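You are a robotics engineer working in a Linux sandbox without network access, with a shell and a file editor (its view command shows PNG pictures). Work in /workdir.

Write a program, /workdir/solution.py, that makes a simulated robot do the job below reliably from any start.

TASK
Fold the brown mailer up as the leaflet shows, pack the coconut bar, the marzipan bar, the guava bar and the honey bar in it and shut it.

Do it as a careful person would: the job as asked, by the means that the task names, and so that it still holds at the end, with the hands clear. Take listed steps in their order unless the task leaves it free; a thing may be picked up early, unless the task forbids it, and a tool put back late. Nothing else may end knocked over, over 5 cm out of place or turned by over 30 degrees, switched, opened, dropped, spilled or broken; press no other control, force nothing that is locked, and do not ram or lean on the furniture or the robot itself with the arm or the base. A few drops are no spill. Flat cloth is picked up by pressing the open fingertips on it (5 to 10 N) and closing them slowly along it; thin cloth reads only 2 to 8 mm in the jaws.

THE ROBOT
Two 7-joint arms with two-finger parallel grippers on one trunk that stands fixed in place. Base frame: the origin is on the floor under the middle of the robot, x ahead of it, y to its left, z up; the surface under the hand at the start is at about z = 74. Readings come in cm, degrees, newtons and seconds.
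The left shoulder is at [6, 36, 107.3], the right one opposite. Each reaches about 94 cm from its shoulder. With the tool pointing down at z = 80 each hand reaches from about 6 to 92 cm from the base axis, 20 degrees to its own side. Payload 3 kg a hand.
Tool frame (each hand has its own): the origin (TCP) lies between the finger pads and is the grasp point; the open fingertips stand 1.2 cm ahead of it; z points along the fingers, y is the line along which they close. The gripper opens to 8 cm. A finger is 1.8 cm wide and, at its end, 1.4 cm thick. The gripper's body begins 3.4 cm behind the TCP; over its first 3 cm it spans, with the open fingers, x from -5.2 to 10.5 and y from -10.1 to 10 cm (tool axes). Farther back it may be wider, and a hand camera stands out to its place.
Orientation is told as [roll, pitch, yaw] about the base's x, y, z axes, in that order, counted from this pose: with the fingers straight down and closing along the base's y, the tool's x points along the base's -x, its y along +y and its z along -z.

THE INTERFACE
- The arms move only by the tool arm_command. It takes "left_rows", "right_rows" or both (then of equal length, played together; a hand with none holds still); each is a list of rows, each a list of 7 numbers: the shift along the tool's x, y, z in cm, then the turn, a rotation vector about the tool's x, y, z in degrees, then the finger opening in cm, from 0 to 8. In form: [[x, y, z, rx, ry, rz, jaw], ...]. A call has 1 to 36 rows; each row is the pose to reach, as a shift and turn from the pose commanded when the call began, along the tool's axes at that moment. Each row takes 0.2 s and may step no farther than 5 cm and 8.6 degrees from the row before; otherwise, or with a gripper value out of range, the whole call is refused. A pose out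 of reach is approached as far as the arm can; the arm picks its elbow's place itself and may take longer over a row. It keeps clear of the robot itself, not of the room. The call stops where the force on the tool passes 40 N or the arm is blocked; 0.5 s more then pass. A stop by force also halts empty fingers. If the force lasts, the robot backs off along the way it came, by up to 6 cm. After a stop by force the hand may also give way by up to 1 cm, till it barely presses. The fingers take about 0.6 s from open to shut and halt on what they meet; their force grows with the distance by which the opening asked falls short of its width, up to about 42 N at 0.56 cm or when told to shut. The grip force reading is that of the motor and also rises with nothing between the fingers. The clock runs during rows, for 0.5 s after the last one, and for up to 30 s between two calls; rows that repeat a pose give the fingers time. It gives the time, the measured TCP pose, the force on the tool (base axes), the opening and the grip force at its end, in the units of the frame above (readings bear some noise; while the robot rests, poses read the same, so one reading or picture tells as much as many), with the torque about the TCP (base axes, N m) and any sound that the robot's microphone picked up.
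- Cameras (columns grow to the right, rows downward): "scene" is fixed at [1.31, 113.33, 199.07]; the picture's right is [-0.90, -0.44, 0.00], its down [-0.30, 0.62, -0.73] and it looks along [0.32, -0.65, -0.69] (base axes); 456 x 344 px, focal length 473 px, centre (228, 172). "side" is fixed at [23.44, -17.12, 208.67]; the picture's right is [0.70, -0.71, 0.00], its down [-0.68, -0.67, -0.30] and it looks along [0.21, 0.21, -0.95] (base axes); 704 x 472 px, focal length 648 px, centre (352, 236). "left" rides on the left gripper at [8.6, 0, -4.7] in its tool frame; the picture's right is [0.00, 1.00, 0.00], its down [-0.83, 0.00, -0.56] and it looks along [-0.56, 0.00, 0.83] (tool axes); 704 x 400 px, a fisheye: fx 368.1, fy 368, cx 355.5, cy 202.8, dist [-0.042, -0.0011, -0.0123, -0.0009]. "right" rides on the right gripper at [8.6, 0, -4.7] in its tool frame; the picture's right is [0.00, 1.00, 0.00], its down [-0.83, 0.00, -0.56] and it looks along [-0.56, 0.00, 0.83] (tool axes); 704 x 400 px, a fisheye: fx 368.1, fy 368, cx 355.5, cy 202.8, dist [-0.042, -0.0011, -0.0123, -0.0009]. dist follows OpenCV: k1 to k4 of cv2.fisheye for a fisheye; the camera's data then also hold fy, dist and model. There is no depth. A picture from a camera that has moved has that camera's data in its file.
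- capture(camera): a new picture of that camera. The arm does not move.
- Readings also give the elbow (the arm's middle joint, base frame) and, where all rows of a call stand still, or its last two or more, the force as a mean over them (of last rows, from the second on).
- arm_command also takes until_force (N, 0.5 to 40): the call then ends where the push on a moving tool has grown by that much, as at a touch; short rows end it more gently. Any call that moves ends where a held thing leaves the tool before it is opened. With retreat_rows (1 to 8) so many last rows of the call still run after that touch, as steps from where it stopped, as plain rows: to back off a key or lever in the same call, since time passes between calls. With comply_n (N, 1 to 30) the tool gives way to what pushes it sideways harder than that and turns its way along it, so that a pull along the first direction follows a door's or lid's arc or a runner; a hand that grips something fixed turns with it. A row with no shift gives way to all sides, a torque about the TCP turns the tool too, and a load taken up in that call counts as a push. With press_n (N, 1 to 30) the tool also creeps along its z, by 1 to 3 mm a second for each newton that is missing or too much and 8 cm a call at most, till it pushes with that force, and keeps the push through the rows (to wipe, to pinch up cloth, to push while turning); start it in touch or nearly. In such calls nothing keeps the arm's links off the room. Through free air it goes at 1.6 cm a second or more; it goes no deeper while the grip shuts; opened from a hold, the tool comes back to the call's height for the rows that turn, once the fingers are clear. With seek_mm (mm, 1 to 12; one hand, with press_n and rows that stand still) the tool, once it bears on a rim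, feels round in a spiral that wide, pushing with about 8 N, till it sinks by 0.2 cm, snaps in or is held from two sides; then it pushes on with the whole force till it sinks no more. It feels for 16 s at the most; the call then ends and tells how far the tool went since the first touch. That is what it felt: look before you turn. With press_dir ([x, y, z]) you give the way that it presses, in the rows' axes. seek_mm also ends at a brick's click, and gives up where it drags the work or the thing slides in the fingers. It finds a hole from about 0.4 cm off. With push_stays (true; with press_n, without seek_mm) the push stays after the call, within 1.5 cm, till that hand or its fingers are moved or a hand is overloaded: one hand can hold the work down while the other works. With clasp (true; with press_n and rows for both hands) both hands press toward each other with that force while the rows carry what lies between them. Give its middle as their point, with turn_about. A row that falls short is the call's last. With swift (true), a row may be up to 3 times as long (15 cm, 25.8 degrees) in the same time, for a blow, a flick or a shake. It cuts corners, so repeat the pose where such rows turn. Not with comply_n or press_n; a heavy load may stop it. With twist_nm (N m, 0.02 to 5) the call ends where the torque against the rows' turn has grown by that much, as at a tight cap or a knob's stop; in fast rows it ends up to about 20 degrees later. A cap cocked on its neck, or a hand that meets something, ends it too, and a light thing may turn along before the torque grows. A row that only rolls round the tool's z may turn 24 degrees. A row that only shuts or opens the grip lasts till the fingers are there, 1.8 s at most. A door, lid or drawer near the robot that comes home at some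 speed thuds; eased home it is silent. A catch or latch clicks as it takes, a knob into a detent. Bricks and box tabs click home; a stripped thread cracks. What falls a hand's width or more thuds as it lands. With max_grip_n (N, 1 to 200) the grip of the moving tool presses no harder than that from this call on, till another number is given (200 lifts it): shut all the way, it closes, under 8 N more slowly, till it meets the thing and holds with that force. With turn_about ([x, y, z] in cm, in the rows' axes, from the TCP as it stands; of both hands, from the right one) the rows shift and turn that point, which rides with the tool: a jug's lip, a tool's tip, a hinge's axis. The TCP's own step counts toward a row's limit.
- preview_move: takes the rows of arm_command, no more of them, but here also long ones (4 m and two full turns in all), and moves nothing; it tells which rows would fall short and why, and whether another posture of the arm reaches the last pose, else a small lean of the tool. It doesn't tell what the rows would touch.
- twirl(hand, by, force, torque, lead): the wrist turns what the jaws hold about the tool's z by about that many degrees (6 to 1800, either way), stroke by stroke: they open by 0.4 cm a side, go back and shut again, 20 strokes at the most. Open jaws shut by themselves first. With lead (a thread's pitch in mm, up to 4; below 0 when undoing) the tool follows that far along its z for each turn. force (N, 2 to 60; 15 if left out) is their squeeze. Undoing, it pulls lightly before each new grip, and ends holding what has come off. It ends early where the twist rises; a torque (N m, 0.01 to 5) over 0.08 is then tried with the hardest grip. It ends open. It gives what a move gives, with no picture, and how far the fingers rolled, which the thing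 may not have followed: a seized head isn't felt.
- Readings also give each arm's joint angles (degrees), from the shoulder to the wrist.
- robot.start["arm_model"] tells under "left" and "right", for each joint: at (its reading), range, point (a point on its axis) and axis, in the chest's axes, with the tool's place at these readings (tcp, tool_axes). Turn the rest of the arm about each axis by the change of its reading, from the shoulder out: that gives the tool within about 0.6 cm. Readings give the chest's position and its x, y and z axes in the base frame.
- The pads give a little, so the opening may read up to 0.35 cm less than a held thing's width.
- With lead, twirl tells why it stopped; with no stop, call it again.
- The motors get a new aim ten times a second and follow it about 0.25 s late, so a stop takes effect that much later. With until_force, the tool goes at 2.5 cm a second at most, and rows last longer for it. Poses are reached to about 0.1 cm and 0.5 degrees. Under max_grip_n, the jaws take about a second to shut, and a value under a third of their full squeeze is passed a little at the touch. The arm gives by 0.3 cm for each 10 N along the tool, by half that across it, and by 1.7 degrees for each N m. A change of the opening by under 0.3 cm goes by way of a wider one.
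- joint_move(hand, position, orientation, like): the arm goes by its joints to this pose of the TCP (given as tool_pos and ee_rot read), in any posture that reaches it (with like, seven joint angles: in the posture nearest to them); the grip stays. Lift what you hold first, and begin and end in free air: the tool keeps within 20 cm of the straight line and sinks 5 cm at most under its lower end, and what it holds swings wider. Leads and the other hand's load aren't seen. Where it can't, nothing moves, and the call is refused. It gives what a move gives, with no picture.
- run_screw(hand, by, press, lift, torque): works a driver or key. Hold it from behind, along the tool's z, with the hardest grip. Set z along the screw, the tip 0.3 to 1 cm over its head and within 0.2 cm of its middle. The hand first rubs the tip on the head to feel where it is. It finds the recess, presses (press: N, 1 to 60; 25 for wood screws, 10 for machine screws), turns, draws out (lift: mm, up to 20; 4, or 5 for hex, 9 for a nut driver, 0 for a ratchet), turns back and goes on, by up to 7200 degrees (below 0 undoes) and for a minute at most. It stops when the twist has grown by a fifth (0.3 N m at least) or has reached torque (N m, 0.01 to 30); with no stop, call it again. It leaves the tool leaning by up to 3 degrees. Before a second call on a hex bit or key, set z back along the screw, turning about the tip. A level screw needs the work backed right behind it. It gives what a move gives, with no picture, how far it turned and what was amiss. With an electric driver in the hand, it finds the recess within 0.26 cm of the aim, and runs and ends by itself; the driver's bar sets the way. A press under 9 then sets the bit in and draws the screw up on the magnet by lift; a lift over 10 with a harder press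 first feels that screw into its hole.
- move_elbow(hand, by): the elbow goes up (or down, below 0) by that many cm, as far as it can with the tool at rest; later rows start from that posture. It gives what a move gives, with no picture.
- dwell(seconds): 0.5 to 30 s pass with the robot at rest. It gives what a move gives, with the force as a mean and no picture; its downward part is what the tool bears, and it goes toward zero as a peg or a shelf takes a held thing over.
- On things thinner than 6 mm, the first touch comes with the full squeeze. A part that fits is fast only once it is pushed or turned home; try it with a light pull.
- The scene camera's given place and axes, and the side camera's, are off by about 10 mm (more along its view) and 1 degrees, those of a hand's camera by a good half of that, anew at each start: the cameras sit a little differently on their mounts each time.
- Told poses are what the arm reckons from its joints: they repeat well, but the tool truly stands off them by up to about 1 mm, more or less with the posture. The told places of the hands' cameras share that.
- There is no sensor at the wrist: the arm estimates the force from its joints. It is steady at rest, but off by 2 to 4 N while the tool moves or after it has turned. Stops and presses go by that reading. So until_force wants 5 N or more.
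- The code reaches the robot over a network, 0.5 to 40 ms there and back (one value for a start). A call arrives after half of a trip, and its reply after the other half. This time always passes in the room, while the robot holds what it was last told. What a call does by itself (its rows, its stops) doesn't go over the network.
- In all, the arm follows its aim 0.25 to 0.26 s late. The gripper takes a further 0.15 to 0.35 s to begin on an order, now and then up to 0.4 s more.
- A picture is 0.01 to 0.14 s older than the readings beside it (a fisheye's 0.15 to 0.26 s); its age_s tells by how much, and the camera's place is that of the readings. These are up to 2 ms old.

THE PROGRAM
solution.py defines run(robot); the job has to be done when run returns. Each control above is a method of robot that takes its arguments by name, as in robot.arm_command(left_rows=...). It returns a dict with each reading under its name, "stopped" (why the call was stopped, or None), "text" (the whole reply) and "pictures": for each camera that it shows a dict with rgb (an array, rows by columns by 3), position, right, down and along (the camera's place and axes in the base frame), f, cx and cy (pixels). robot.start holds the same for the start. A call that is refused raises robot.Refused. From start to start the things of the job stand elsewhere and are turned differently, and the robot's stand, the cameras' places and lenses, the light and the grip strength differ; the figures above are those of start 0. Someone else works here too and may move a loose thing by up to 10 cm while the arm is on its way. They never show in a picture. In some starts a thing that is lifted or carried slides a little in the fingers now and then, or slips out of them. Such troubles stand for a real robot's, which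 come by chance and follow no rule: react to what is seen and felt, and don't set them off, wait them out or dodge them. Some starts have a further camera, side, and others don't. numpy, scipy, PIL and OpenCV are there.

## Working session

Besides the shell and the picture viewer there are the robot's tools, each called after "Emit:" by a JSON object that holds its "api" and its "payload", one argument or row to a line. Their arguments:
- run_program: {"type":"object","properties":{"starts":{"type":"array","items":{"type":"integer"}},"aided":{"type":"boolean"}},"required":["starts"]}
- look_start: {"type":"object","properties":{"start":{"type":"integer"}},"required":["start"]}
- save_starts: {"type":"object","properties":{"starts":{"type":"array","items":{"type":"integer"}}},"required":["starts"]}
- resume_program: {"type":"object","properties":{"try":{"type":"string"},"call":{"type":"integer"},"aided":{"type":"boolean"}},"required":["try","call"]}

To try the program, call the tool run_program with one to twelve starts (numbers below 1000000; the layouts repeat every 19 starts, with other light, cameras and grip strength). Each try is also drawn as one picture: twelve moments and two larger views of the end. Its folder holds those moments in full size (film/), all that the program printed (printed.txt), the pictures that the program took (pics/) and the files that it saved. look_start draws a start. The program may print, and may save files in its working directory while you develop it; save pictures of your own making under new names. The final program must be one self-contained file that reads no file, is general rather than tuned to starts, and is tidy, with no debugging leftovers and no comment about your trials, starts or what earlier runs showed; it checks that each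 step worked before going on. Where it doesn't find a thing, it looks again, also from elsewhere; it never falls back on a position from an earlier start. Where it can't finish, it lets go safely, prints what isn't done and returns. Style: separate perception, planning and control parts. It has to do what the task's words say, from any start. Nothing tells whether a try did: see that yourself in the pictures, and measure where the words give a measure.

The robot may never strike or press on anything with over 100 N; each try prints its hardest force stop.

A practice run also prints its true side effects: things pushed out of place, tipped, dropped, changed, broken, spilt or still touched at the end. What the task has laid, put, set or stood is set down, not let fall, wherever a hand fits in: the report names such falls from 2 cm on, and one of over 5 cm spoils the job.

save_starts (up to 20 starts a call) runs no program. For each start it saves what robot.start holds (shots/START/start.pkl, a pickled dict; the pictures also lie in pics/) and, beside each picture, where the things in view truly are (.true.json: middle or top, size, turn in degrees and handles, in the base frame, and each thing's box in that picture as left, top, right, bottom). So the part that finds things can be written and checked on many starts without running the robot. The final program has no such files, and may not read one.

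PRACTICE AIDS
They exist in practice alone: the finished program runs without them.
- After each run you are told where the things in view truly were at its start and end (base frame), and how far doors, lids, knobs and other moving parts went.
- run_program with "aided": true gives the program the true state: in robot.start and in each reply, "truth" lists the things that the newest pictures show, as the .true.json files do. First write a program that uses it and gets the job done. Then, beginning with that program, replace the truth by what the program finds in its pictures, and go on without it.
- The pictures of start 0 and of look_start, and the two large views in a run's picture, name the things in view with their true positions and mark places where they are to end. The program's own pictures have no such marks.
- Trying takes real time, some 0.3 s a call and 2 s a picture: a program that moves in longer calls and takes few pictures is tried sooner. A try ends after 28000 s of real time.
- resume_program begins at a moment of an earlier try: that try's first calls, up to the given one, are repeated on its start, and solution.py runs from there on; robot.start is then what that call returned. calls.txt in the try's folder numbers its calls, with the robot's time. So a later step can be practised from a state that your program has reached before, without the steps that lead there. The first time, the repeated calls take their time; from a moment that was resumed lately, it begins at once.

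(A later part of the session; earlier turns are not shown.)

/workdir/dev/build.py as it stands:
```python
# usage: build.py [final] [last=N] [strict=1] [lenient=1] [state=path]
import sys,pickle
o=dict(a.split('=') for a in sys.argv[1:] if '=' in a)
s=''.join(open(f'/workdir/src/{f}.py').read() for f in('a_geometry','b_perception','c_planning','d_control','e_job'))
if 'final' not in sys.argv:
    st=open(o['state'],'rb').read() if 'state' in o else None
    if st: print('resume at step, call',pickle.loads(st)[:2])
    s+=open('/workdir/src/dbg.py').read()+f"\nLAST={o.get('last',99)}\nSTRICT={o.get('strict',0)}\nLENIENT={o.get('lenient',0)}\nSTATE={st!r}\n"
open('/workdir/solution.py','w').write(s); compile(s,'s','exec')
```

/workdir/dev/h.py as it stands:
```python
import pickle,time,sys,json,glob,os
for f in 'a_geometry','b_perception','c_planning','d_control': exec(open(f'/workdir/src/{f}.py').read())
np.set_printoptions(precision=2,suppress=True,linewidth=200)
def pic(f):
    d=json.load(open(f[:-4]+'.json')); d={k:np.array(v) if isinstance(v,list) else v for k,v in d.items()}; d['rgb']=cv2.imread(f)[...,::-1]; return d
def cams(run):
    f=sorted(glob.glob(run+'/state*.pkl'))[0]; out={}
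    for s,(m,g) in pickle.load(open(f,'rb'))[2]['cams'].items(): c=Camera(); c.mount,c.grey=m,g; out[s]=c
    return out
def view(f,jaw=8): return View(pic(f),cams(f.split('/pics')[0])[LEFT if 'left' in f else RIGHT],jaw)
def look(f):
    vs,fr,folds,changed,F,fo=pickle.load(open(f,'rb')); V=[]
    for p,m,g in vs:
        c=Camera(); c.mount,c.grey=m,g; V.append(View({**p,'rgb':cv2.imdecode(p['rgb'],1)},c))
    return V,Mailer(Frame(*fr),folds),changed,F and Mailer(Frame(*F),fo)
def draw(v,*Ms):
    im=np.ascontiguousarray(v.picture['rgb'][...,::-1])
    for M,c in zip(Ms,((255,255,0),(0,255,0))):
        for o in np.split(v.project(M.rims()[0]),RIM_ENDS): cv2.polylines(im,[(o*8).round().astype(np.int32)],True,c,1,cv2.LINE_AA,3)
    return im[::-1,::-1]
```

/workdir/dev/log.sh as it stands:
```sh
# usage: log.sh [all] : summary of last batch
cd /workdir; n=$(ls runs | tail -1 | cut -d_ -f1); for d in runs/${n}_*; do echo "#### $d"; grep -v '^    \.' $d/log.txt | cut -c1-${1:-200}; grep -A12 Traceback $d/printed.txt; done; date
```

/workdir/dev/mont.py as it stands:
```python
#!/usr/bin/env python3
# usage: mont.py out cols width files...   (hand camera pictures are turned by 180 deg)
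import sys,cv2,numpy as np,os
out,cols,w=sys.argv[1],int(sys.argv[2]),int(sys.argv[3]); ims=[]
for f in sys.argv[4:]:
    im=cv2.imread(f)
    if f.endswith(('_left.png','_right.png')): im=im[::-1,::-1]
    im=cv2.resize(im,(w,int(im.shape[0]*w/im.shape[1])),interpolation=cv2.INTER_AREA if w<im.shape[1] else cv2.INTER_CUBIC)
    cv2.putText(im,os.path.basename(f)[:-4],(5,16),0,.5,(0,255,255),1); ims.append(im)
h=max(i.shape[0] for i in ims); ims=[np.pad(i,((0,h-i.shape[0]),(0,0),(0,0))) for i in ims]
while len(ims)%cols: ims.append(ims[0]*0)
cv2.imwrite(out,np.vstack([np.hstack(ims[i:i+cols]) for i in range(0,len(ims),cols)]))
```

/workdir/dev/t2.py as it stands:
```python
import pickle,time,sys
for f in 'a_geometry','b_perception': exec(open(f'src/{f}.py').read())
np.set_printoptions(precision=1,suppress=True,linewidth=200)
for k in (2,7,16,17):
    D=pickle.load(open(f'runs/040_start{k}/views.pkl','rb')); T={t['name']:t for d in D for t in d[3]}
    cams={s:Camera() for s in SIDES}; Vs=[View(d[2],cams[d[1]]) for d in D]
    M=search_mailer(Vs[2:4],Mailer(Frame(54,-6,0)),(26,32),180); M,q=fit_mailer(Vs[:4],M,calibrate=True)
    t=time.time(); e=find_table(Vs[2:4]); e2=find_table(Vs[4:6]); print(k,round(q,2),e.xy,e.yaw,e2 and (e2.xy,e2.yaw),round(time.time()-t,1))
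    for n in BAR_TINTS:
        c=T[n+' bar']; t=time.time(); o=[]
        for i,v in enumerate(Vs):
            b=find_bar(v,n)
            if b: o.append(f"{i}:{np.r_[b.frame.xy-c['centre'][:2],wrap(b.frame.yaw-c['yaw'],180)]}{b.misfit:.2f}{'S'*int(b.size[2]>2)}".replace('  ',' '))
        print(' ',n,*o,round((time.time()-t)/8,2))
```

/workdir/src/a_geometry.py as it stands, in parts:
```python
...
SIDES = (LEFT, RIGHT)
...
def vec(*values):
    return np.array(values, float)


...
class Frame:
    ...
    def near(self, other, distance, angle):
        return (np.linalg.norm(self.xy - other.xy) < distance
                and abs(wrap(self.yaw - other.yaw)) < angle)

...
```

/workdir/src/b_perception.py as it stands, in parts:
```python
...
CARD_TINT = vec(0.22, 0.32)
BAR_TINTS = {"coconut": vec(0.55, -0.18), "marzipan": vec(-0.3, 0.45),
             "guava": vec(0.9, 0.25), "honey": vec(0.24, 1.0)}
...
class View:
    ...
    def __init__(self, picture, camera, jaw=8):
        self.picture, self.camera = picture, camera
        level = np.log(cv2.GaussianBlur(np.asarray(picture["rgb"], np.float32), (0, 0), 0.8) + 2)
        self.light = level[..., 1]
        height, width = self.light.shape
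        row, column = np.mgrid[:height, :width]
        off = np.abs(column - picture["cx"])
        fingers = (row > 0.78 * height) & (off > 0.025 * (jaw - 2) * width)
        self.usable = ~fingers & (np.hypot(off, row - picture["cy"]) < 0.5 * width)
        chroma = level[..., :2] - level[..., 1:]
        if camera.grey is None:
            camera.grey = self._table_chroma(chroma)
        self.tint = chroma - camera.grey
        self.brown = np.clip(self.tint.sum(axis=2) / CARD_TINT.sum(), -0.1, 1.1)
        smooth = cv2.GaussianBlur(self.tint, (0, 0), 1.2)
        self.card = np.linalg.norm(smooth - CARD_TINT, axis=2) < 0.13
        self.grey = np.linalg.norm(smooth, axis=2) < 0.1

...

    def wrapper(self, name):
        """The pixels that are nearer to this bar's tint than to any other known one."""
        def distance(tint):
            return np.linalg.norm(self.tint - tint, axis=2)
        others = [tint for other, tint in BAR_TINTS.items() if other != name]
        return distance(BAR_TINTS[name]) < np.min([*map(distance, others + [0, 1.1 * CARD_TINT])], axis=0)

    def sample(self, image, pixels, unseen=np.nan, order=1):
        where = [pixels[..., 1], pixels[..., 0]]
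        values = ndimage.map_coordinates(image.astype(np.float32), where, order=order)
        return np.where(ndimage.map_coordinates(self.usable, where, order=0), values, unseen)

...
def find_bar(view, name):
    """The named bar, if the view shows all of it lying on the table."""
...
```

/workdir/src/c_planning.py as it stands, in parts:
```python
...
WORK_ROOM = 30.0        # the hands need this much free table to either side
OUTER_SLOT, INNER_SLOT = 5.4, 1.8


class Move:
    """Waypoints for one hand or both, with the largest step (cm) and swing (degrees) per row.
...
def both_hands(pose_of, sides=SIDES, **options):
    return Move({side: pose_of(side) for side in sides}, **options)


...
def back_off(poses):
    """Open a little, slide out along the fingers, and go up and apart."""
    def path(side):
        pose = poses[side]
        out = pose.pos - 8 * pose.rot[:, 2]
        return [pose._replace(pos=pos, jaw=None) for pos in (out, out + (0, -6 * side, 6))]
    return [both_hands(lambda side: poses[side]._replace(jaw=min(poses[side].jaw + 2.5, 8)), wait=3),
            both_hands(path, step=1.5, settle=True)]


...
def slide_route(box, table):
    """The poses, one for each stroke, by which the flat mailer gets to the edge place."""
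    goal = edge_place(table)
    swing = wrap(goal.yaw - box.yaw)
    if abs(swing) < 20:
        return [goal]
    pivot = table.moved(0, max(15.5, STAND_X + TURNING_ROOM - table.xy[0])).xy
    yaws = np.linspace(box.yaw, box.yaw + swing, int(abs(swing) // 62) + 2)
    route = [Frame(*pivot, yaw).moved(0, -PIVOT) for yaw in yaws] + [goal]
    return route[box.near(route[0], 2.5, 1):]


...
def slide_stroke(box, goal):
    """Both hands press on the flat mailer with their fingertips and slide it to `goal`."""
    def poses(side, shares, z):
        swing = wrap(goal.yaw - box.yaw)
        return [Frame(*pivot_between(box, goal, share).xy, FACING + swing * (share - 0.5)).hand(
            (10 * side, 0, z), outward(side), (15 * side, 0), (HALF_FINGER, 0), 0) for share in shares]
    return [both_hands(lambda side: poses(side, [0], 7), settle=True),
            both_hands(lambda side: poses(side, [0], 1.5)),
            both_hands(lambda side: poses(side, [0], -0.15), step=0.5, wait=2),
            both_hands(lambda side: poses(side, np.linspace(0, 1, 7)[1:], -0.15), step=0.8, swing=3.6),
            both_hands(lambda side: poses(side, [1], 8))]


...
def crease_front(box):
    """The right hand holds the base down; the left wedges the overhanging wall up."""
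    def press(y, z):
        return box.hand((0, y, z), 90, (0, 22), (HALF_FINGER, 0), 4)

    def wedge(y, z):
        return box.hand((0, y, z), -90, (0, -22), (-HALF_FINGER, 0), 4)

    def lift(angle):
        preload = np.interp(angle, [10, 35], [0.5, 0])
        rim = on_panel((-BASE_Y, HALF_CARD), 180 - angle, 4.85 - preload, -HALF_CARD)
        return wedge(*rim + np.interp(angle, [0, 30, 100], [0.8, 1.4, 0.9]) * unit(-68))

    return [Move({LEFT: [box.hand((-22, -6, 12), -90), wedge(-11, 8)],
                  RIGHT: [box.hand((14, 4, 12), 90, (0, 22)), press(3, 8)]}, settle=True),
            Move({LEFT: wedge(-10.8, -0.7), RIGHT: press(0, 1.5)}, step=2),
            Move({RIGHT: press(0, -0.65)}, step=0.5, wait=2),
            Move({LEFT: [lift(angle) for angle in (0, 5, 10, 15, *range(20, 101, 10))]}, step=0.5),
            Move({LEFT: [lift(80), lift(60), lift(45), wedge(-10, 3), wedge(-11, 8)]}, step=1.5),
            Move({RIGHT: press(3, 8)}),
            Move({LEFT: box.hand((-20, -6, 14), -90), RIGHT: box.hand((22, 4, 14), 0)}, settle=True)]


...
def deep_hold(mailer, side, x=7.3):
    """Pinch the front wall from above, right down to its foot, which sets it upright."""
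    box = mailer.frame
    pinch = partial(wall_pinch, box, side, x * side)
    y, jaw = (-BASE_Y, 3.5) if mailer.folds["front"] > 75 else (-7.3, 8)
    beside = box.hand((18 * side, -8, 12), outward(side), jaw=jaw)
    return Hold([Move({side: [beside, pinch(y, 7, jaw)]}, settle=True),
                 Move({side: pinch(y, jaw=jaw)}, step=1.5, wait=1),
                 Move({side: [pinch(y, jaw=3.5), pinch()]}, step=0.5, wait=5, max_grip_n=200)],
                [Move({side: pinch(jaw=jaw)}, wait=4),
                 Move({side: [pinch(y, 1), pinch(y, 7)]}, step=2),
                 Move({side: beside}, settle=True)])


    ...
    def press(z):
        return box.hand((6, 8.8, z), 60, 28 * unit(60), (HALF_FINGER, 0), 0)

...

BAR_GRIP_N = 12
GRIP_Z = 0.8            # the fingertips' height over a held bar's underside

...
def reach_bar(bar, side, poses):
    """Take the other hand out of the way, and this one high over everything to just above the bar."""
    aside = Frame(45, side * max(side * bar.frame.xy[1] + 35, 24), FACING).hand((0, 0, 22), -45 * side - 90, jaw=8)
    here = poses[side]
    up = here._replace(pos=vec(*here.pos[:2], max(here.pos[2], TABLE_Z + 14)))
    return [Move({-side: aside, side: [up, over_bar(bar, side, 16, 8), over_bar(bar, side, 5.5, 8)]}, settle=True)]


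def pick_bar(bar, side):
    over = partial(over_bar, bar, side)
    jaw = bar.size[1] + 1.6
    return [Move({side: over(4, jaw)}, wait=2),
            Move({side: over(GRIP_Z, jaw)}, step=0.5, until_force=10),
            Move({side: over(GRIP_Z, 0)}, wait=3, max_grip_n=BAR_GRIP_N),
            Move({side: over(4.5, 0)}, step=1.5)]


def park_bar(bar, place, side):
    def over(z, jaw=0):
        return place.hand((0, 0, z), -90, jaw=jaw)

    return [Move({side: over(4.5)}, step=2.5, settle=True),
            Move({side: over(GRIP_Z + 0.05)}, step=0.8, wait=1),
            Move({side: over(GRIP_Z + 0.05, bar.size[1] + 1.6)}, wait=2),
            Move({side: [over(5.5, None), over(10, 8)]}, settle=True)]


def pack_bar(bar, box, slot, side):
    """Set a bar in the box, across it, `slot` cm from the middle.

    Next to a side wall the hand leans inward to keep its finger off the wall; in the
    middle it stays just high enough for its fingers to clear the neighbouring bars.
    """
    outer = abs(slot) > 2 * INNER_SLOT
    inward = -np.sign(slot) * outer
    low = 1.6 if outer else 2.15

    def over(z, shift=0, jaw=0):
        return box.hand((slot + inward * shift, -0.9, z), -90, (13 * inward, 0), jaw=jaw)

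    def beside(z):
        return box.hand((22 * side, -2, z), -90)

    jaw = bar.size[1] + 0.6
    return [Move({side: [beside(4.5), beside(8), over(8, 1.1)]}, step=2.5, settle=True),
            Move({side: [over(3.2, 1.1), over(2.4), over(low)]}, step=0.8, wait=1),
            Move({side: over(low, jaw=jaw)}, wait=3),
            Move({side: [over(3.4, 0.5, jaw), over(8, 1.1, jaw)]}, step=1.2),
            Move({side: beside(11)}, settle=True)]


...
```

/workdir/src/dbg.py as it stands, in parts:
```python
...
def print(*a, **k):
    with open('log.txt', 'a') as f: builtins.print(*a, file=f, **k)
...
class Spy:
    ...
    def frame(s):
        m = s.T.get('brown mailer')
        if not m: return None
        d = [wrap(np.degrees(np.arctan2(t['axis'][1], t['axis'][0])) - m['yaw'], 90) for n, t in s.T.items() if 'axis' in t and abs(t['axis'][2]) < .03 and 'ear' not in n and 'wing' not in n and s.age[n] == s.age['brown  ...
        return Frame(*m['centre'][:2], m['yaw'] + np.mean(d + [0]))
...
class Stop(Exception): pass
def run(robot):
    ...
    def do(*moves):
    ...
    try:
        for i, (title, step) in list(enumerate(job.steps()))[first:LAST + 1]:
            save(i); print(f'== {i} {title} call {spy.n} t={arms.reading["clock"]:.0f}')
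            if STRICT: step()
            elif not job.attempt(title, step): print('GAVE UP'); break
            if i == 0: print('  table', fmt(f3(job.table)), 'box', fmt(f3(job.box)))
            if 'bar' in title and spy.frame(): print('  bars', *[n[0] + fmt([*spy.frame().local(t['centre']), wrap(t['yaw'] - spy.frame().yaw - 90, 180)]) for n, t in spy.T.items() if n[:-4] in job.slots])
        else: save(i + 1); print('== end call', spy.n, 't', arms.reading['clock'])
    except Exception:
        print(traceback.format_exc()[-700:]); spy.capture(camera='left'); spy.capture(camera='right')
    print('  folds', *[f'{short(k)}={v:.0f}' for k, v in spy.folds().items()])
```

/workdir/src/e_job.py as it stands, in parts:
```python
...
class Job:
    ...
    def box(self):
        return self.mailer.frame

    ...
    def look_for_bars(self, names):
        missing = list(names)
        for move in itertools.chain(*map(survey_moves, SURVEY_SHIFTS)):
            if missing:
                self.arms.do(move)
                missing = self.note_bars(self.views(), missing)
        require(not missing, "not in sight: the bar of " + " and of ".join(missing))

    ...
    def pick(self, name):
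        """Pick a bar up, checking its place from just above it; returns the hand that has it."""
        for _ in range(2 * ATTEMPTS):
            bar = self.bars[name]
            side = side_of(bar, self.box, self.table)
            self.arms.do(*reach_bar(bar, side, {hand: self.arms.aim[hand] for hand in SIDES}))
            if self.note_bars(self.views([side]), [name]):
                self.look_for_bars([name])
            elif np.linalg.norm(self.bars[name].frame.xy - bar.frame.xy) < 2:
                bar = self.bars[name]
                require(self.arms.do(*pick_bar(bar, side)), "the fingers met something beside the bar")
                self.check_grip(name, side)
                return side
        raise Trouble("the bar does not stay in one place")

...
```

```bash
cd /workdir && python3 - <<'E'
s=open('src/b_perception.py').read()
a=s.index('    def wrapper(self'); b=s.index('    def sample(self')
s=s[:a]+'''    def wrapper(self, name):
        """The pixels of this bar's colour, with adjoining ones of its hue that a sheen has paled."""
        tints = vec(BAR_TINTS[name], *BAR_TINTS.values(), 1.1 * CARD_TINT)
        squares = (tints ** 2).sum(axis=1)
        nearness = self.tint @ tints.T - squares / 2
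        full = (nearness[..., 0] >= nearness.max(axis=2)) & (nearness[..., 0] > 0)
        depth = self.smooth @ tints.T / np.sqrt(squares)
        pale = ndimage.binary_opening((depth[..., 0] >= depth.max(axis=2)) & (depth[..., 0] > 0.13), iterations=3)
        return ndimage.binary_propagation(full, mask=full | pale)

'''+s[b:]
s=s.replace("        smooth = cv2.Gauss","        self.smooth = cv2.Gauss").replace("norm(smooth","norm(self.smooth")
open('src/b_perception.py','w').write(s)
s=open('src/c_planning.py').read()
s=s.replace("return route[box.near(route[0], 2.5, 1):]","return route[1:] if box.near(route[0], 2.5, 1) else route")
open('src/c_planning.py','w').write(s)
s=open('src/e_job.py').read()
s=s.replace("            elif np.linalg.norm(self.bars[name].frame.xy - bar.frame.xy) < 2:\n","            if np.linalg.norm(self.bars[name].frame.xy - bar.frame.xy) < 1.5:\n")
s=s.replace("{hand: self.arms.aim[hand] for hand in SIDES}","self.arms.aim")
open('src/e_job.py','w').write(s)
s=open('src/c_planning.py').read()
s=s.replace("return [Move({side: over(4, jaw)}, wait=2),","return [Move({side: [over(6, None), over(4, jaw)]}, settle=True),")
open('src/c_planning.py','w').write(s)
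s=open('src/e_job.py').read()
s=s.replace("""                self.look_for_bars([name])
""","""                self.look_for_bars([name])
                self.arms.do(*reach_bar(self.bars[name], side, self.arms.aim))
""")
open('src/e_job.py','w').write(s)
exec(open('dev/h.py').read())
for f in('026_right','013_left'):
    b=find_bar(view(f'runs/041_start0/pics/{f}.png'),'guava' if 'r' in f else 'coconut'); print(b and (b.frame.xy,b.frame.yaw,b.misfit))
E
python3 dev/t2.py | cut -c1-150
```

```text
(array([ 51.23, -27.26]), 122.26992527649827, np.float64(0.19006683035851693))
(array([59.19, 29.37]), 173.51931933817966, np.float64(0.03972033157370824))
2 0.95 [25.   0.2] -89.5 None 0.1
  coconut 0:[-0.  0.1 -0.5]0.07 1:[-0.  0.1 -1.3]0.13 2:[-0.1 0. -1.3]0.07 3:[ 0.  0. -1.1]0.14 6:[0. 0. 1.9]0.04 0.05
  marzipan 0:[-0.1 0.  0.7]0.06 1:[-0.1 -0.2 -1.5]0.08 0.04
  guava 1:[ 0. -0. -0.5]0.08 0.05
  honey 0:[ 0.3 -0.2 -2.4]0.19 1:[ 0.1 -0.2 2.1]0.09 2:[0.2 0.3 5.4]0.25 7:[ 0.  0.1 -1. ]0.08 0.05
7 0.98 [39.7  0.3] -89.5 (array([40. , -0.3]), -90.5) 0.1
  coconut 0:[ 0.1 -0.1 -0.5]0.06 1:[ 0.1 0.1 -0.2]0.12 2:[-0. -0.1 -0.7]0.07 3:[ 0. -0.1 0.8]0.14 6:[ 0. -0.2 -1. ]0.04 0.05
  marzipan 0:[ 0.2 -0.1 -0.3]0.06 1:[-0.  0.1 1.5]0.18 2:[ 0. -0.1 -0.2]0.06 0.04
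  guava 0:[-0.2 0.2 1.5]0.17 1:[0. 0.1 0.6]0.09 2:[-0.2 0.1 2.3]0.19 0.05
  honey 7:[0. 0.3 1.5]0.09 0.04
16 0.97 [25.   0.2] -89.5 (array([24.8,  0. ]), -90.0) 0.1
  coconut 1:[ 0. -0.1 -2.3]0.16 2:[-0.1 -0.1 -0.3]0.08 0.04
  marzipan 0:[-0.2 0.1 -0.7]0.08 2:[-0.2 0.  1.2]0.07 6:[-0.5 -0.1 0.1]0.16 0.05
  guava 1:[0.3 0.2 0.2]0.10 0.04
  honey 0:[0.1 0.4 1.5]0.19 1:[0.1 0.3 0.7]0.07 2:[-0.1 0.1 -2.8]0.18 3:[-0.1 0.3 1.4]0.09 4:[-0.1 0.5 -6.3]0.21 7:[0. 0.4 1. ]0.06 0.05
17 0.98 [40.   0.3] -89.5 (array([40.,  0.]), -90.0) 0.1
  coconut 0:[-0.1 -0.  2.8]0.09 2:[-0.2 0. -0.3]0.09 3:[-0.1 0.1 2.6]0.10 6:[-0.4 -0.2 2.1]0.07 0.05
  marzipan 0:[-0.1 -0.1 0.9]0.05 1:[-0.2 -0.  0.9]0.08 2:[-0.2 -0.  1.4]0.09 3:[-0.  0.  1.1]0.13 6:[-0.3 -0.2 0.8]0.04 0.05
  guava 1:[ 0.2 0.2 -0. ]0.08 2:[ 0.2 -0. -0.6]0.17 0.04
  honey 1:[ 0.2 0. -0.9]0.11 5:[0.1 0.1 0.1]0.09 0.05
```

```bash
cd /workdir && python3 dev/build.py strict=1 lenient=1
```

```text
(no output)
```

Emit:
{"api": "run_program", "payload": {
  "starts": [0,2],
  "aided": true
}}

```text
start 0: the program ran to its end; ended at 79 s after 50 calls; force stops 1, the hardest at 40 N; side effects: parcel is still touched; parcel left side is still touched; picture: runs/042_start0/film.png
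truly, at the start (base frame, cm): brown mailer middle [46.9, 6.9, 74.1], turned -70.0 degrees; coconut bar middle [59.1, 29.3, 74.8], turned 174.0 degrees; brown mailer inside top [47.3, 7.1, 74.3], turned -70.0 degrees; marzipan bar middle [47.0, 33.0, 74.8], turned 114.0 degrees; guava bar middle [51.0, -27.0, 74.8], turned 122.0 degrees; honey bar middle [74.7, -16.6, 74.8], turned -131.0 degrees; brown mailer left back ear middle [49.8, 20.5, 74.1], turned to 0.0 degrees (shut 90.0, open 0.0); brown mailer left lid wing middle [57.5, 22.0, 74.1], turned to 0.0 degrees (shut 90.0, open 0.0); brown mailer left inner wall middle [40.7, 23.6, 74.1], turned to 0.0 degrees (shut 90.0, open 0.0); brown mailer left wall top middle [41.6, 21.1, 74.1], turned to 0.0 degrees (shut 90.0, open 0.0); brown mailer left outer wall middle [42.6, 18.5, 74.1], turned to -0.0 degrees (shut 90.0, open 0.0); brown mailer right inner wall middle [53.1, -9.7, 74.1], turned to 0.0 degrees (shut 90.0, open 0.0); brown mailer right wall top middle [52.2, -7.2, 74.1], turned to 0.0 degrees (shut 90.0, open 0.0); brown mailer left front ear middle [35.8, 15.3, 74.1], turned to -0.0 degrees (shut 90.0, open 0.0); brown mailer back wall middle [54.0, 9.6, 74.1], turned to -0.0 degrees (shut 90.0, open 0.0); brown mailer lid middle [61.0, 12.2, 74.1], turned to -0.0 degrees (shut 90.0, open 0.0)
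truly, at the end (base frame, cm): brown mailer middle [47.1, 7.0, 74.1], turned -69.0 degrees; coconut bar middle [58.4, 33.5, 74.8], turned -179.0 degrees; brown mailer inside top [47.5, 7.1, 74.3], turned -69.0 degrees; marzipan bar middle [47.0, 33.0, 74.8], turned 114.0 degrees; guava bar middle [51.3, -32.5, 74.8], turned 0.0 degrees; honey bar middle [63.1, -32.5, 74.8], turned -180.0 degrees; brown mailer right outer wall middle [51.4, -4.5, 74.2], turned to 0.1 degrees (shut 90.0, open 0.0); brown mailer left back ear middle [50.0, 20.6, 74.2], turned to 0.0 degrees (shut 90.0, open 0.0); brown mailer left outer wall middle [42.8, 18.5, 74.2], turned to 0.0 degrees (shut 90.0, open 0.0); brown mailer right wall top middle [52.4, -7.1, 74.2], turned to 0.0 degrees (shut 90.0, open 0.0); brown mailer right back ear middle [58.2, -1.3, 74.2], turned to 0.0 degrees (shut 90.0, open 0.0); brown mailer left wall top middle [41.8, 21.1, 74.2], turned to 0.0 degrees (shut 90.0, open 0.0); brown mailer right inner wall middle [53.4, -9.7, 74.2], turned to 0.0 degrees (shut 90.0, open 0.0); brown mailer right front ear middle [44.3, -6.6, 74.2], turned to 0.0 degrees (shut 90.0, open 0.0); brown mailer left inner wall middle [40.9, 23.6, 74.2], turned to 0.0 degrees (shut 90.0, open 0.0); brown mailer back wall middle [54.2, 9.7, 74.2], turned to 0.0 degrees (shut 90.0, open 0.0)
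truly, parts that move: brown mailer left back ear turns from 90 (shut) to 0 (open) degrees: 0 at the start, 0 to 0 on the way, 0 at the end; brown mailer left lid wing turns from 90 (shut) to 0 (open) degrees: 0 at the start, 0 to 0 on the way, 0 at the end; brown mailer left inner wall turns from 90 (shut) to 0 (open) degrees: 0 at the start, 0 to 0 on the way, 0 at the end; brown mailer left wall top turns from 90 (shut) to 0 (open) degrees: 0 at the start, 0 to 0 on the way, 0 at the end; brown mailer left outer wall turns from 90 (shut) to 0 (open) degrees: -0 at the start, -0 to -0 on the way, 0 at the end; brown mailer right inner wall turns from 90 (shut) to 0 (open) degrees: 0 at the start, 0 to 0 on the way, 0 at the end; brown mailer right wall top turns from 90 (shut) to 0 (open) degrees: 0 at the start, 0 to 0 on the way, 0 at the end; brown mailer left front ear turns from 90 (shut) to 0 (open) degrees: -0 at the start, -0 to -0 on the way, -0 at the end

start 2: the program ran to its end; ended at 62 s after 40 calls; force stops 1, the hardest at 40 N; side effects: parcel is still touched; parcel back is still touched; parcel lid is still touched; picture: runs/042_start2/film.png
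truly, at the start (base frame, cm): brown mailer middle [41.3, -8.8, 74.1], turned 48.0 degrees; coconut bar middle [45.4, 18.2, 74.8], turned -131.0 degrees; brown mailer inside top [41.0, -8.5, 74.3], turned 48.0 degrees; marzipan bar middle [42.6, 32.0, 74.8], turned -54.0 degrees; guava bar middle [33.6, -31.0, 74.8], turned 166.0 degrees; honey bar middle [44.3, -29.1, 74.8], turned -20.0 degrees; brown mailer right inner wall middle [53.3, 4.3, 74.1], turned to 0.0 degrees (shut 90.0, open 0.0); brown mailer right wall top middle [51.5, 2.3, 74.1], turned to -0.0 degrees (shut 90.0, open 0.0); brown mailer right back ear middle [43.7, 4.9, 74.1], turned to 0.0 degrees (shut 90.0, open 0.0); brown mailer right outer wall middle [49.6, 0.3, 74.1], turned to -0.0 degrees (shut 90.0, open 0.0); brown mailer right lid wing middle [37.2, 9.1, 74.1], turned to 0.0 degrees (shut 90.0, open 0.0); brown mailer left front ear middle [38.9, -22.5, 74.1], turned to -0.0 degrees (shut 90.0, open 0.0); brown mailer front wall middle [46.9, -13.9, 74.1], turned to 0.0 degrees (shut 90.0, open 0.0); brown mailer right front ear middle [54.7, -5.2, 74.1], turned to -0.0 degrees (shut 90.0, open 0.0); brown mailer left outer wall middle [33.0, -17.9, 74.1], turned to -0.0 degrees (shut 90.0, open 0.0); brown mailer left wall top middle [31.1, -19.9, 74.1], turned to 0.0 degrees (shut 90.0, open 0.0)
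truly, at the end (base frame, cm): brown mailer middle [41.4, -8.4, 74.2], turned 47.0 degrees; coconut bar middle [51.7, 33.4, 74.8], turned 1.0 degrees; brown mailer inside top [41.2, -8.1, 74.3], turned 47.0 degrees; marzipan bar middle [42.6, 32.0, 74.8], turned -54.0 degrees; guava bar middle [33.6, -31.0, 74.8], turned 166.0 degrees; honey bar middle [44.4, -32.6, 74.8], turned 1.0 degrees; brown mailer right back ear middle [43.9, 5.3, 74.2], turned to 0.3 degrees (shut 90.0, open 0.0); brown mailer left outer wall middle [33.1, -17.4, 74.2], turned to 0.1 degrees (shut 90.0, open 0.0); brown mailer left front ear middle [39.0, -22.0, 74.2], turned to 0.1 degrees (shut 90.0, open 0.0); brown mailer right lid wing middle [37.4, 9.6, 74.2], turned to 0.2 degrees (shut 90.0, open 0.0); brown mailer back wall middle [35.9, -3.2, 74.2], turned to -0.1 degrees (shut 90.0, open 0.0); brown mailer front wall middle [47.0, -13.5, 74.2], turned to 0.1 degrees (shut 90.0, open 0.0); brown mailer left wall top middle [31.2, -19.5, 74.2], turned to -0.0 degrees (shut 90.0, open 0.0); brown mailer lid middle [30.4, 1.8, 74.2], turned to 0.1 degrees (shut 90.0, open 0.0); brown mailer right outer wall middle [49.8, 0.7, 74.2], turned to 0.0 degrees (shut 90.0, open 0.0); brown mailer left inner wall middle [29.4, -21.4, 74.2], turned to -0.0 degrees (shut 90.0, open 0.0)
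truly, parts that move: brown mailer right inner wall turns from 90 (shut) to 0 (open) degrees: 0 at the start, 0 to 0 on the way, 0 at the end; brown mailer right wall top turns from 90 (shut) to 0 (open) degrees: -0 at the start, -0 to -0 on the way, -0 at the end; brown mailer right back ear turns from 90 (shut) to 0 (open) degrees: 0 at the start, 0 to 0.3 on the way, 0.3 at the end; brown mailer right outer wall turns from 90 (shut) to 0 (open) degrees: -0 at the start, -0 to -0 on the way, 0 at the end; brown mailer right lid wing turns from 90 (shut) to 0 (open) degrees: 0 at the start, 0 to 0.2 on the way, 0.2 at the end; brown mailer left front ear turns from 90 (shut) to 0 (open) degrees: -0 at the start, -0 to 0.1 on the way, 0.1 at the end; brown mailer front wall turns from 90 (shut) to 0 (open) degrees: 0 at the start, 0 to 0.1 on the way, 0.1 at the end; brown mailer right front ear turns from 90 (shut) to 0 (open) degrees: -0 at the start, -0 to -0 on the way, -0 at the end
```

```bash
cd /workdir && sh dev/log.sh
```

```text
#### runs/042_start0
== 0 find the mailer and the bars call 0 t=0
  table [34.7,0.3,-89.5] box [46.9,7.0,-69.7]
  bars
== 1 make room on the table call 9 t=8
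== 2 crease the front wall call 39 t=70
  look 42 q=0.97 0s moved [0.0,0.0,-0.0] err [-0.0,0.0,-0.0] F=-1
  !! 48 ['stopped in row 1 (left hand): the force on the tool passed its limit at 40 N (the readings are from after the stop); the commanded pose is now the measured one']
^^^^^^^^^^^^^^^^^^^^^^^^^^^^^^^^^^^^^^^^^^^^^^^^^^^^^^^^^^^^^^^^^^^^^
  File "solution.py", line 1162, in approach
    self.arms.do(*plan()[1:])
    ~~~~~~~~~~~~^^^^^^^^^^^^^
  File "solution.py", line 1406, in do
    try: ok = do0(m)
              ~~~^^^
  File "solution.py", line 1012, in do
    if not self._play(self._rows(move), move.options):
           ~~~~~~~~~~^^^^^^^^^^^^^^^^^^^^^^^^^^^^^^^^
  File "solution.py", line 1056, in _play
    raise Trouble("the arm was stopped: " + stopped)
<run_path>.Trouble: the arm was stopped: stopped in row 1 (left hand): the force on the tool passed its limit at 40 N (the readings are from after the stop); the commanded pose is now the measured one

  folds lbe=0 lw=0 li=0 lt=0 lo=0 ri=0 rt=0 lfe=-0 B=0 L=-0 ro=0 rfe=0 rbe=0 T=-0 rw=0
#### runs/042_start2
== 0 find the mailer and the bars call 0 t=0
  table [25.0,0.2,-89.5] box [41.3,-8.8,47.6]
  bars
== 1 make room on the table call 9 t=8
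== 2 crease the front wall call 29 t=52
  look 32 q=0.93 0s moved [-0.0,0.0,0.0] err [-0.1,0.0,0.1] F=-0(0)
  !! 38 ['stopped in row 3 (right hand): the force on the tool passed its limit at 40 N (the readings are from after the stop); the commanded pose is now the measured one']
^^^^^^^^^^^^^^^^^^^^^^^^^^^^^^^^^^^^^^^^^^^^^^^^^^^^^^^^^^^^^^^^^^^^
  File "solution.py", line 1162, in approach
    self.arms.do(*plan()[1:])
    ~~~~~~~~~~~~^^^^^^^^^^^^^
  File "solution.py", line 1406, in do
    try: ok = do0(m)
              ~~~^^^
  File "solution.py", line 1012, in do
    if not self._play(self._rows(move), move.options):
           ~~~~~~~~~~^^^^^^^^^^^^^^^^^^^^^^^^^^^^^^^^
  File "solution.py", line 1056, in _play
    raise Trouble("the arm was stopped: " + stopped)
<run_path>.Trouble: the arm was stopped: stopped in row 3 (right hand): the force on the tool passed its limit at 40 N (the readings are from after the stop); the commanded pose is now the measured on

  folds ri=0 rt=-0 rbe=0 ro=0 rw=0 lfe=0 F=0 rfe=-0 lo=0 lt=-0 li=-0 L=0 B=-0 lbe=0 T=-0
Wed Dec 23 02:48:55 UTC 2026
```

```bash
cd /workdir && grep -B6 -A1 '!!' runs/042_start0/log.txt | cut -c1-120;  grep -B4 -A1 '!!' runs/042_start2/log.txt | cut -c1-120; grep -E "press|dragged" runs/0{09,10}_start0/log.txt | cut -c1-140
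```

```text
== 2 crease the front wall call 39 t=70
    .40/0 l[-1,0,0]j7.96 r[1,1,0]j7.96 [0.1,-0.0,0.0] 
  look 42 q=0.97 0s moved [0.0,0.0,-0.0] err [-0.0,0.0,-0.0] F=-1
    .43/0 l[0,0,0]j5.57 r[0,1,-1]j5.57 [0.0,-0.0,0.0] 
    .46/0 l[-1,-1,1]j3.17 r[1,2,0]j3.45 [0.0,-0.0,0.0] 
    .47/1 l[-5,-9,26]j0.66 r[2,-2,10]j0.77 [-0.0,0.1,0.2] 
  !! 48 ['stopped in row 1 (left hand): the force on the tool passed its limit at 40 N (the readings are from after the 
    .48/2 l[-2,-1,1]j0.00 r[2,0,-1]j0.00 [0.0,0.2,0.2] 
  look 32 q=0.93 0s moved [-0.0,0.0,0.0] err [-0.1,0.0,0.1] F=-0(0)
    .33/0 l[-1,1,-4]j4.76 r[1,-1,2]j4.76 [0.1,-0.0,-0.1] 
    .36/0 l[-2,0,-2]j0.61 r[1,0,3]j0.72 [0.1,-0.0,-0.1] 
    .37/1 l[-2,2,13]j0.00 r[1,1,19]j0.00 [0.1,-0.0,-0.1] 
  !! 38 ['stopped in row 3 (right hand): the force on the tool passed its limit at 40 N (the readings are from after the
    .38/2 l[0,1,-2]j0.00 r[2,1,4]j0.00 [0.4,0.2,-0.6] 
runs/010_start0/log.txt:#2 press lf[-2,-3,13]j0.00 rf[4,-2,11]j0.00|[-4.9,5.3,-0.0] y20 t0| 
runs/010_start0/log.txt:#3 dragged lf[-4,-1,14]j0.00 rf[0,5,10]j0.00|[-0.6,1.6,-0.0] y5 t0| 
runs/010_start0/log.txt:#6 press lf[0,-4,12]j0.00 rf[1,-1,10]j0.00|[-0.6,1.5,-0.0] y5 t0| 
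runs/010_start0/log.txt:#7 dragged lf[-3,1,10]j0.00 rf[0,6,7]j0.00|[-0.1,0.4,-0.0] y2 t0| 
```

```bash
cd /workdir && tail -12 runs/042_start0/calls.txt | cut -c1-260; head -5 runs/010_start0/calls.txt | cut -c1-260; python3 - <<'E'
import json
for f in('055_left','056_right','057_left','058_right'):
    import glob
E
ls runs/042_start0/pics | grep png | tail -4; ls runs/042_start0/film | tail -3
```

```text
39 69.6 s arm_command
40 73.2 s arm_command
41 73.2 s capture
42 73.2 s capture
43 75.6 s arm_command
44 75.6 s capture
45 75.7 s capture
46 77.1 s arm_command
47 78.8 s arm_command
48 79.4 s arm_command
49 79.4 s capture
50 79.5 s capture
1 4.2 s arm_command
2 5.9 s arm_command
3 10.0 s arm_command
4 11.1 s arm_command
5 12.9 s arm_command
055_left.png
056_right.png
061_left.png
062_right.png
09_73s.png
10_79s.png
11_79s.png
```

```bash
cd /workdir && python3 dev/mont.py v/a.png 2 600 runs/042_start0/pics/{061_left,062_right}.png; for f in 055_left 056_right 061_left 062_right; do cut -c1-150 runs/042_start0/pics/$f.json | tr -d '\n ' | cut -c1-170; echo; done
```

```text
{"position":[46.74,26.81,84.83],"right":[0.9849,0.173,0.0014],"down":[0.1118,-0.6426,0.758],"along":[0.1321,-0.7465,-0.6522],"f":368.

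{"position":[53.14,-10.58,84.76],"right":[-0.9849,-0.1733,0.0016],"down":[-0.1113,0.6391,0.761],"along":[-0.1328,0.7493,-0.6487],"f":

{"position":[46.65,26.76,78.19],"right":[0.9857,0.1684,0.0016],"down":[0.1096,-0.6488,0.753],"along":[0.1279,-0.7421,-0.658],"f":368.

{"position":[53.15,-10.56,78.12],"right":[-0.9858,-0.1675,-0.0047],"down":[-0.113,0.6446,0.7561],"along":[-0.1236,0.746,-0.6545],"f":
```

View /workdir/v/a.png

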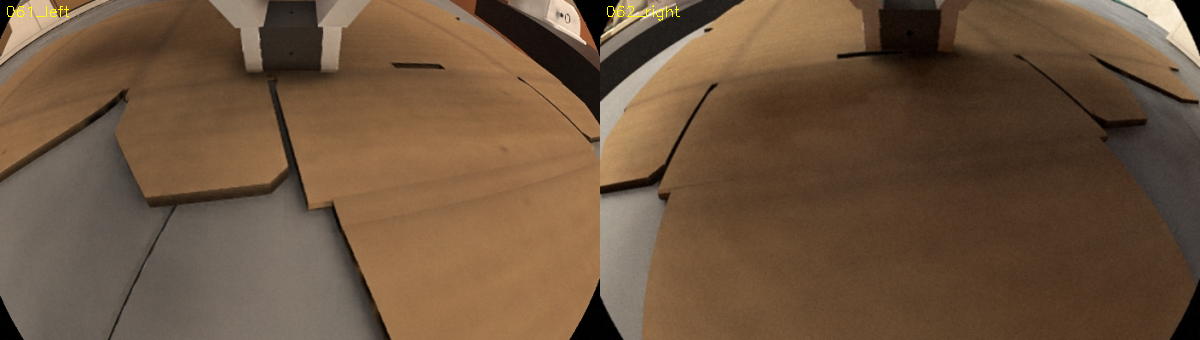

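```bash
cd /workdir && python3 - <<'E'
s=open('src/c_planning.py').read()
s=s.replace("both_hands(lambda side: poses(side, [0], 1.5)),","both_hands(lambda side: poses(side, [0], 1.5), settle=True),")
s=s.replace("Move({side: [over(5.5, None), over(10, 8)]}, settle=True)]","Move({side: [over(5.5, None), over(10, 8)]}, settle=True, max_grip_n=FULL_GRIP_N)]")
s=s.replace("Move({side: beside(11)}, settle=True)]","Move({side: beside(11)}, settle=True, max_grip_n=FULL_GRIP_N)]")
s=s.replace(", max_grip_n=200","")
s=s.replace("min(poses[side].jaw + 2.5, 8)), wait=3),","min(poses[side].jaw + 2.5, 8)),\n                       wait=3, max_grip_n=FULL_GRIP_N),")
s=s.replace("BAR_GRIP_N = 12\n","").replace("OUTER_SLOT, INNER_SLOT = 5.4, 1.8\n","OUTER_SLOT, INNER_SLOT = 5.4, 1.8\nBAR_GRIP_N, FULL_GRIP_N = 12, 200\n")
s=s.replace("RIGHT: press(0, 1.5)}, step=2),","RIGHT: press(0, 1.5)}, step=2, settle=True),")
open('src/c_planning.py','w').write(s)
s=open('src/dbg.py').read()
s=s.replace("    except Exception:\n        print(traceback.format_exc()[-700:]);","    except Exception as e:\n        print('TROUBLE ' + str(e)[:90] if isinstance(e, Trouble) else traceback.format_exc()[-700:]);")
open('src/dbg.py','w').write(s)
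E
python3 dev/build.py strict=1 lenient=1 state=runs/042_start0/state2.pkl
```

```text
resume at step, call (2, 39)
```

Emit:
{"api": "resume_program", "payload": {
  "try": "042_start0",
  "call": 39,
  "aided": true
}}

```text
start 0: the program ran to its end; ended at 82 s after 11 calls; force stops 1, the hardest at 40 N; side effects: parcel back is still touched; parcel right side is still touched; picture: runs/043_start0/film.png
truly, at the start (base frame, cm): brown mailer middle [46.9, 6.9, 74.1], turned -70.0 degrees; coconut bar middle [59.1, 29.3, 74.8], turned 174.0 degrees; brown mailer inside top [47.3, 7.1, 74.3], turned -70.0 degrees; marzipan bar middle [47.0, 33.0, 74.8], turned 114.0 degrees; guava bar middle [51.0, -27.0, 74.8], turned 122.0 degrees; honey bar middle [74.7, -16.6, 74.8], turned -131.0 degrees; brown mailer left back ear middle [49.8, 20.5, 74.1], turned to 0.0 degrees (shut 90.0, open 0.0); brown mailer left lid wing middle [57.5, 22.0, 74.1], turned to 0.0 degrees (shut 90.0, open 0.0); brown mailer left inner wall middle [40.7, 23.6, 74.1], turned to 0.0 degrees (shut 90.0, open 0.0); brown mailer left wall top middle [41.6, 21.1, 74.1], turned to 0.0 degrees (shut 90.0, open 0.0); brown mailer left outer wall middle [42.6, 18.5, 74.1], turned to -0.0 degrees (shut 90.0, open 0.0); brown mailer right inner wall middle [53.1, -9.7, 74.1], turned to 0.0 degrees (shut 90.0, open 0.0); brown mailer right wall top middle [52.2, -7.2, 74.1], turned to 0.0 degrees (shut 90.0, open 0.0); brown mailer left front ear middle [35.8, 15.3, 74.1], turned to -0.0 degrees (shut 90.0, open 0.0); brown mailer back wall middle [54.0, 9.6, 74.1], turned to -0.0 degrees (shut 90.0, open 0.0); brown mailer lid middle [61.0, 12.2, 74.1], turned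 to -0.0 degrees (shut 90.0, open 0.0)
truly, at the end (base frame, cm): brown mailer middle [44.9, 3.2, 74.1], turned -80.0 degrees; coconut bar middle [58.4, 33.5, 74.8], turned -179.0 degrees; brown mailer inside top [45.3, 3.3, 74.3], turned -80.0 degrees; marzipan bar middle [47.0, 33.0, 74.8], turned 114.0 degrees; guava bar middle [51.3, -32.5, 74.8], turned 0.0 degrees; honey bar middle [63.1, -32.5, 74.8], turned -180.0 degrees; brown mailer right outer wall middle [47.0, -8.9, 74.1], turned to 0.0 degrees (shut 90.0, open 0.0); brown mailer left back ear middle [50.2, 16.1, 74.2], turned to 0.1 degrees (shut 90.0, open 0.0); brown mailer right wall top middle [47.4, -11.6, 74.1], turned to 0.1 degrees (shut 90.0, open 0.0); brown mailer left outer wall middle [42.8, 15.4, 74.2], turned to 0.0 degrees (shut 90.0, open 0.0); brown mailer right back ear middle [54.2, -7.0, 74.2], turned to 0.1 degrees (shut 90.0, open 0.0); brown mailer left wall top middle [42.3, 18.1, 74.2], turned to -0.0 degrees (shut 90.0, open 0.0); brown mailer right inner wall middle [47.9, -14.3, 74.2], turned to 0.0 degrees (shut 90.0, open 0.0); brown mailer right front ear middle [39.5, -9.6, 74.2], turned to 0.1 degrees (shut 90.0, open 0.0); brown mailer back wall middle [52.4, 4.5, 74.1], turned to 0.0 degrees (shut 90.0, open 0.0); brown mailer left inner wall middle [41.8, 20.8, 74.2], turned to -0.0 degrees (shut 90.0, open 0.0)
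truly, parts that move: brown mailer left back ear turns from 90 (shut) to 0 (open) degrees: 0 at the start, 0 to 0.1 on the way, 0.1 at the end; brown mailer left lid wing turns from 90 (shut) to 0 (open) degrees: 0 at the start, 0 to 0 on the way, 0 at the end; brown mailer left inner wall turns from 90 (shut) to 0 (open) degrees: 0 at the start, 0 to 0 on the way, -0 at the end; brown mailer left wall top turns from 90 (shut) to 0 (open) degrees: 0 at the start, 0 to 0 on the way, -0 at the end; brown mailer left outer wall turns from 90 (shut) to 0 (open) degrees: -0 at the start, -0 to 0.1 on the way, 0 at the end; brown mailer right inner wall turns from 90 (shut) to 0 (open) degrees: 0 at the start, 0 to 0 on the way, 0 at the end; brown mailer right wall top turns from 90 (shut) to 0 (open) degrees: 0 at the start, 0 to 0.1 on the way, 0.1 at the end; brown mailer left front ear turns from 90 (shut) to 0 (open) degrees: -0 at the start, -0 to -0 on the way, -0 at the end
```

```bash
cd /workdir && sh dev/log.sh; head -20 runs/043_start0/log.txt | cut -c1-100
```

```text
#### runs/043_start0
== 2 crease the front wall call 39 t=70
  look 42 q=0.96 0s moved [0.0,0.0,-0.0] err [-0.0,0.0,-0.0] F=-1
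  !! 48 ['stopped in row 13 (left hand): the force on the tool passed its limit at 40 N (the readings are from after the stop); the commanded pose is now the measured one']
TROUBLE the arm was stopped: stopped in row 13 (left hand): the force on the tool passed its limit
  folds li=-0 lt=-0 lbe=0 lo=0 lw=0 lfe=-0 ri=0 B=0 rt=0 L=-0 ro=0 rfe=0 rbe=0
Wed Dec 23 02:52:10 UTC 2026
== 2 crease the front wall call 39 t=70
    .40/0 l[-1,0,0]j7.96 r[1,1,0]j7.96 [0.1,-0.0,0.0] 
  look 42 q=0.96 0s moved [0.0,0.0,-0.0] err [-0.0,0.0,-0.0] F=-1
    .43/0 l[0,0,-1]j5.57 r[1,2,-1]j5.57 [0.0,-0.0,0.0] 
    .46/0 l[-1,0,0]j2.55 r[1,3,-1]j2.57 [0.0,-0.0,0.0] 
    .47/1 l[-2,-2,10]j0.00 r[2,-1,9]j0.00 [0.0,-0.0,0.2] 
  !! 48 ['stopped in row 13 (left hand): the force on the tool passed its limit at 40 N (the reading
    .48/2 l[-1,-1,1]j0.00 r[3,2,0]j0.00 [2.8,-3.2,-10.6] 
TROUBLE the arm was stopped: stopped in row 13 (left hand): the force on the tool passed its limit
  folds li=-0 lt=-0 lbe=0 lo=0 lw=0 lfe=-0 ri=0 B=0 rt=0 L=-0 ro=0 rfe=0 rbe=0
```

```bash
cd /workdir && ls runs/043_start0/film | tail -2; grep -h -B1 -A1 "passed its limit" runs/00[4-9]*/log.txt runs/01[0-2]*/log.txt | cut -c1-150 | head -30; python3 dev/mont.py v/a.png 2 600 $(ls runs/043_start0/film/* | tail -1) $(ls runs/042_start2/film/* | tail -1)
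```

```text
10_79s.png
11_82s.png
back l:[1.18,2.64,1.76] f[-1,4,27] r:[5.97,-10.08,2.27] f[1,-1,1] | F=2 | [47.5, 7.0, 74.1] -69.0 0
STOP 11 stopped in row 4 (right hand): the force on the tool passed its limit at 40 N (the readings are from after the stop); the commanded pose is no
90 l:[1.15,2.61,1.8] f[1,0,4] r:[6.1,-10.57,1.44] f[-1,-3,0] | F=2 | [47.5, 7.0, 74.1] -69.0 0
--
30 l:[2.29,-6.99,1.72] f[-7,-6,20] r:[15.04,-7.23,1.57] f[7,-1,-4] | rfe=4 | [46.9, 7.0, 74.1] -70.0 0
STOP 6 stopped in row 4 (right hand): the force on the tool passed its limit at 47 N (the readings are from after the stop); the commanded pose is now
back l:[2.37,-6.96,1.76] f[-3,-5,2] r:[15.1,-7.19,1.24] f[-3,2,-2] |  | [46.9, 7.0, 74.1] -70.0 0
45 l:[2.28,-6.94,1.76] f[-6,-5,4] r:[14.83,-7.29,1.48] f[-1,1,-4] | rfe=2 | [46.9, 7.2, 74.1] -70.0 0
STOP 8 stopped in row 3 (right hand): the force on the tool passed its limit at 40 N (the readings are from after the stop); the commanded pose is now
back l:[2.32,-6.97,1.77] f[-3,-5,1] r:[14.98,-7.24,1.22] f[-3,1,0] | rfe=1 | [46.9, 7.2, 74.2] -70.0 0
60 l:[2.31,-6.94,1.77] f[-4,-5,1] r:[14.68,-7.2,1.32] f[-1,0,-4] | rfe=1 | [46.9, 7.4, 74.2] -70.0 0
STOP 10 stopped in row 5 (right hand): the force on the tool passed its limit at 65 N (the readings are from after the stop); the commanded pose is no
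back l:[2.31,-6.96,1.77] f[-3,-6,1] r:[15.14,-7.14,1.22] f[-4,0,-5] | rfe=1 | [46.9, 7.4, 74.2] -70.0 0
STOP 11 stopped in row 3 (right hand): the force on the tool passed its limit at 40 N (the readings are from after the stop); the commanded pose is no
90 l:[2.35,-6.96,1.78] f[-3,-5,1] r:[14.84,-7.11,1.35] f[-4,0,-5] |  | [47.0, 7.4, 74.2] -70.0 0
back l:[2.32,-6.98,1.77] f[-3,-6,1] r:[14.65,-7.27,1.75] f[-2,2,-4] | rfe=1 | [46.9, 7.8, 74.2] -71.0 0
STOP 13 stopped in row 2 (right hand): the force on the tool passed its limit at 40 N (the readings are from after the stop); the commanded pose is no
120 l:[2.31,-6.98,1.78] f[-3,-6,1] r:[14.64,-7.23,1.5] f[-4,1,-3] | rfe=1 | [46.9, 7.8, 74.2] -71.0 0
--
0 r:[3.16,-7.37,1.38] f[7,-9,27] |  | [47.0, 7.0, 74.1] -70.0 0
  !! 3 ['stops so far: 1, the hardest at 40 N', 'stopped in row 1 (right hand): the force on the tool passed its limit at 40 N (the readings are from 
--
     7.96 0.0 [0.06, 0.16, 0.19]
  !! 6 ['stops so far: 1, the hardest at 40 N', 'stopped in row 3 (right hand): the force on the tool passed its limit at 40 N (the readings are from 
--
(0, 0) r:[0.18,0.06,1.49] f[5,-2,11] |  | [47.1, 6.9, 74.1] -69.0 0
  !! 6 ['stops so far: 1, the hardest at 40 N', 'stopped in row 5 (right hand): the force on the tool passed its limit at 40 N (the readings are from 
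(0, 1.5) r:[-0.06,1.05,1.5] f[0,0,-1] |  | [47.6, 7.2, 74.1] -69.0 0
--
press r:[25.97,0.06,1.2] f[0,-4,10] |  | [47.5, 7.6, 74.2] -68.0 0
```

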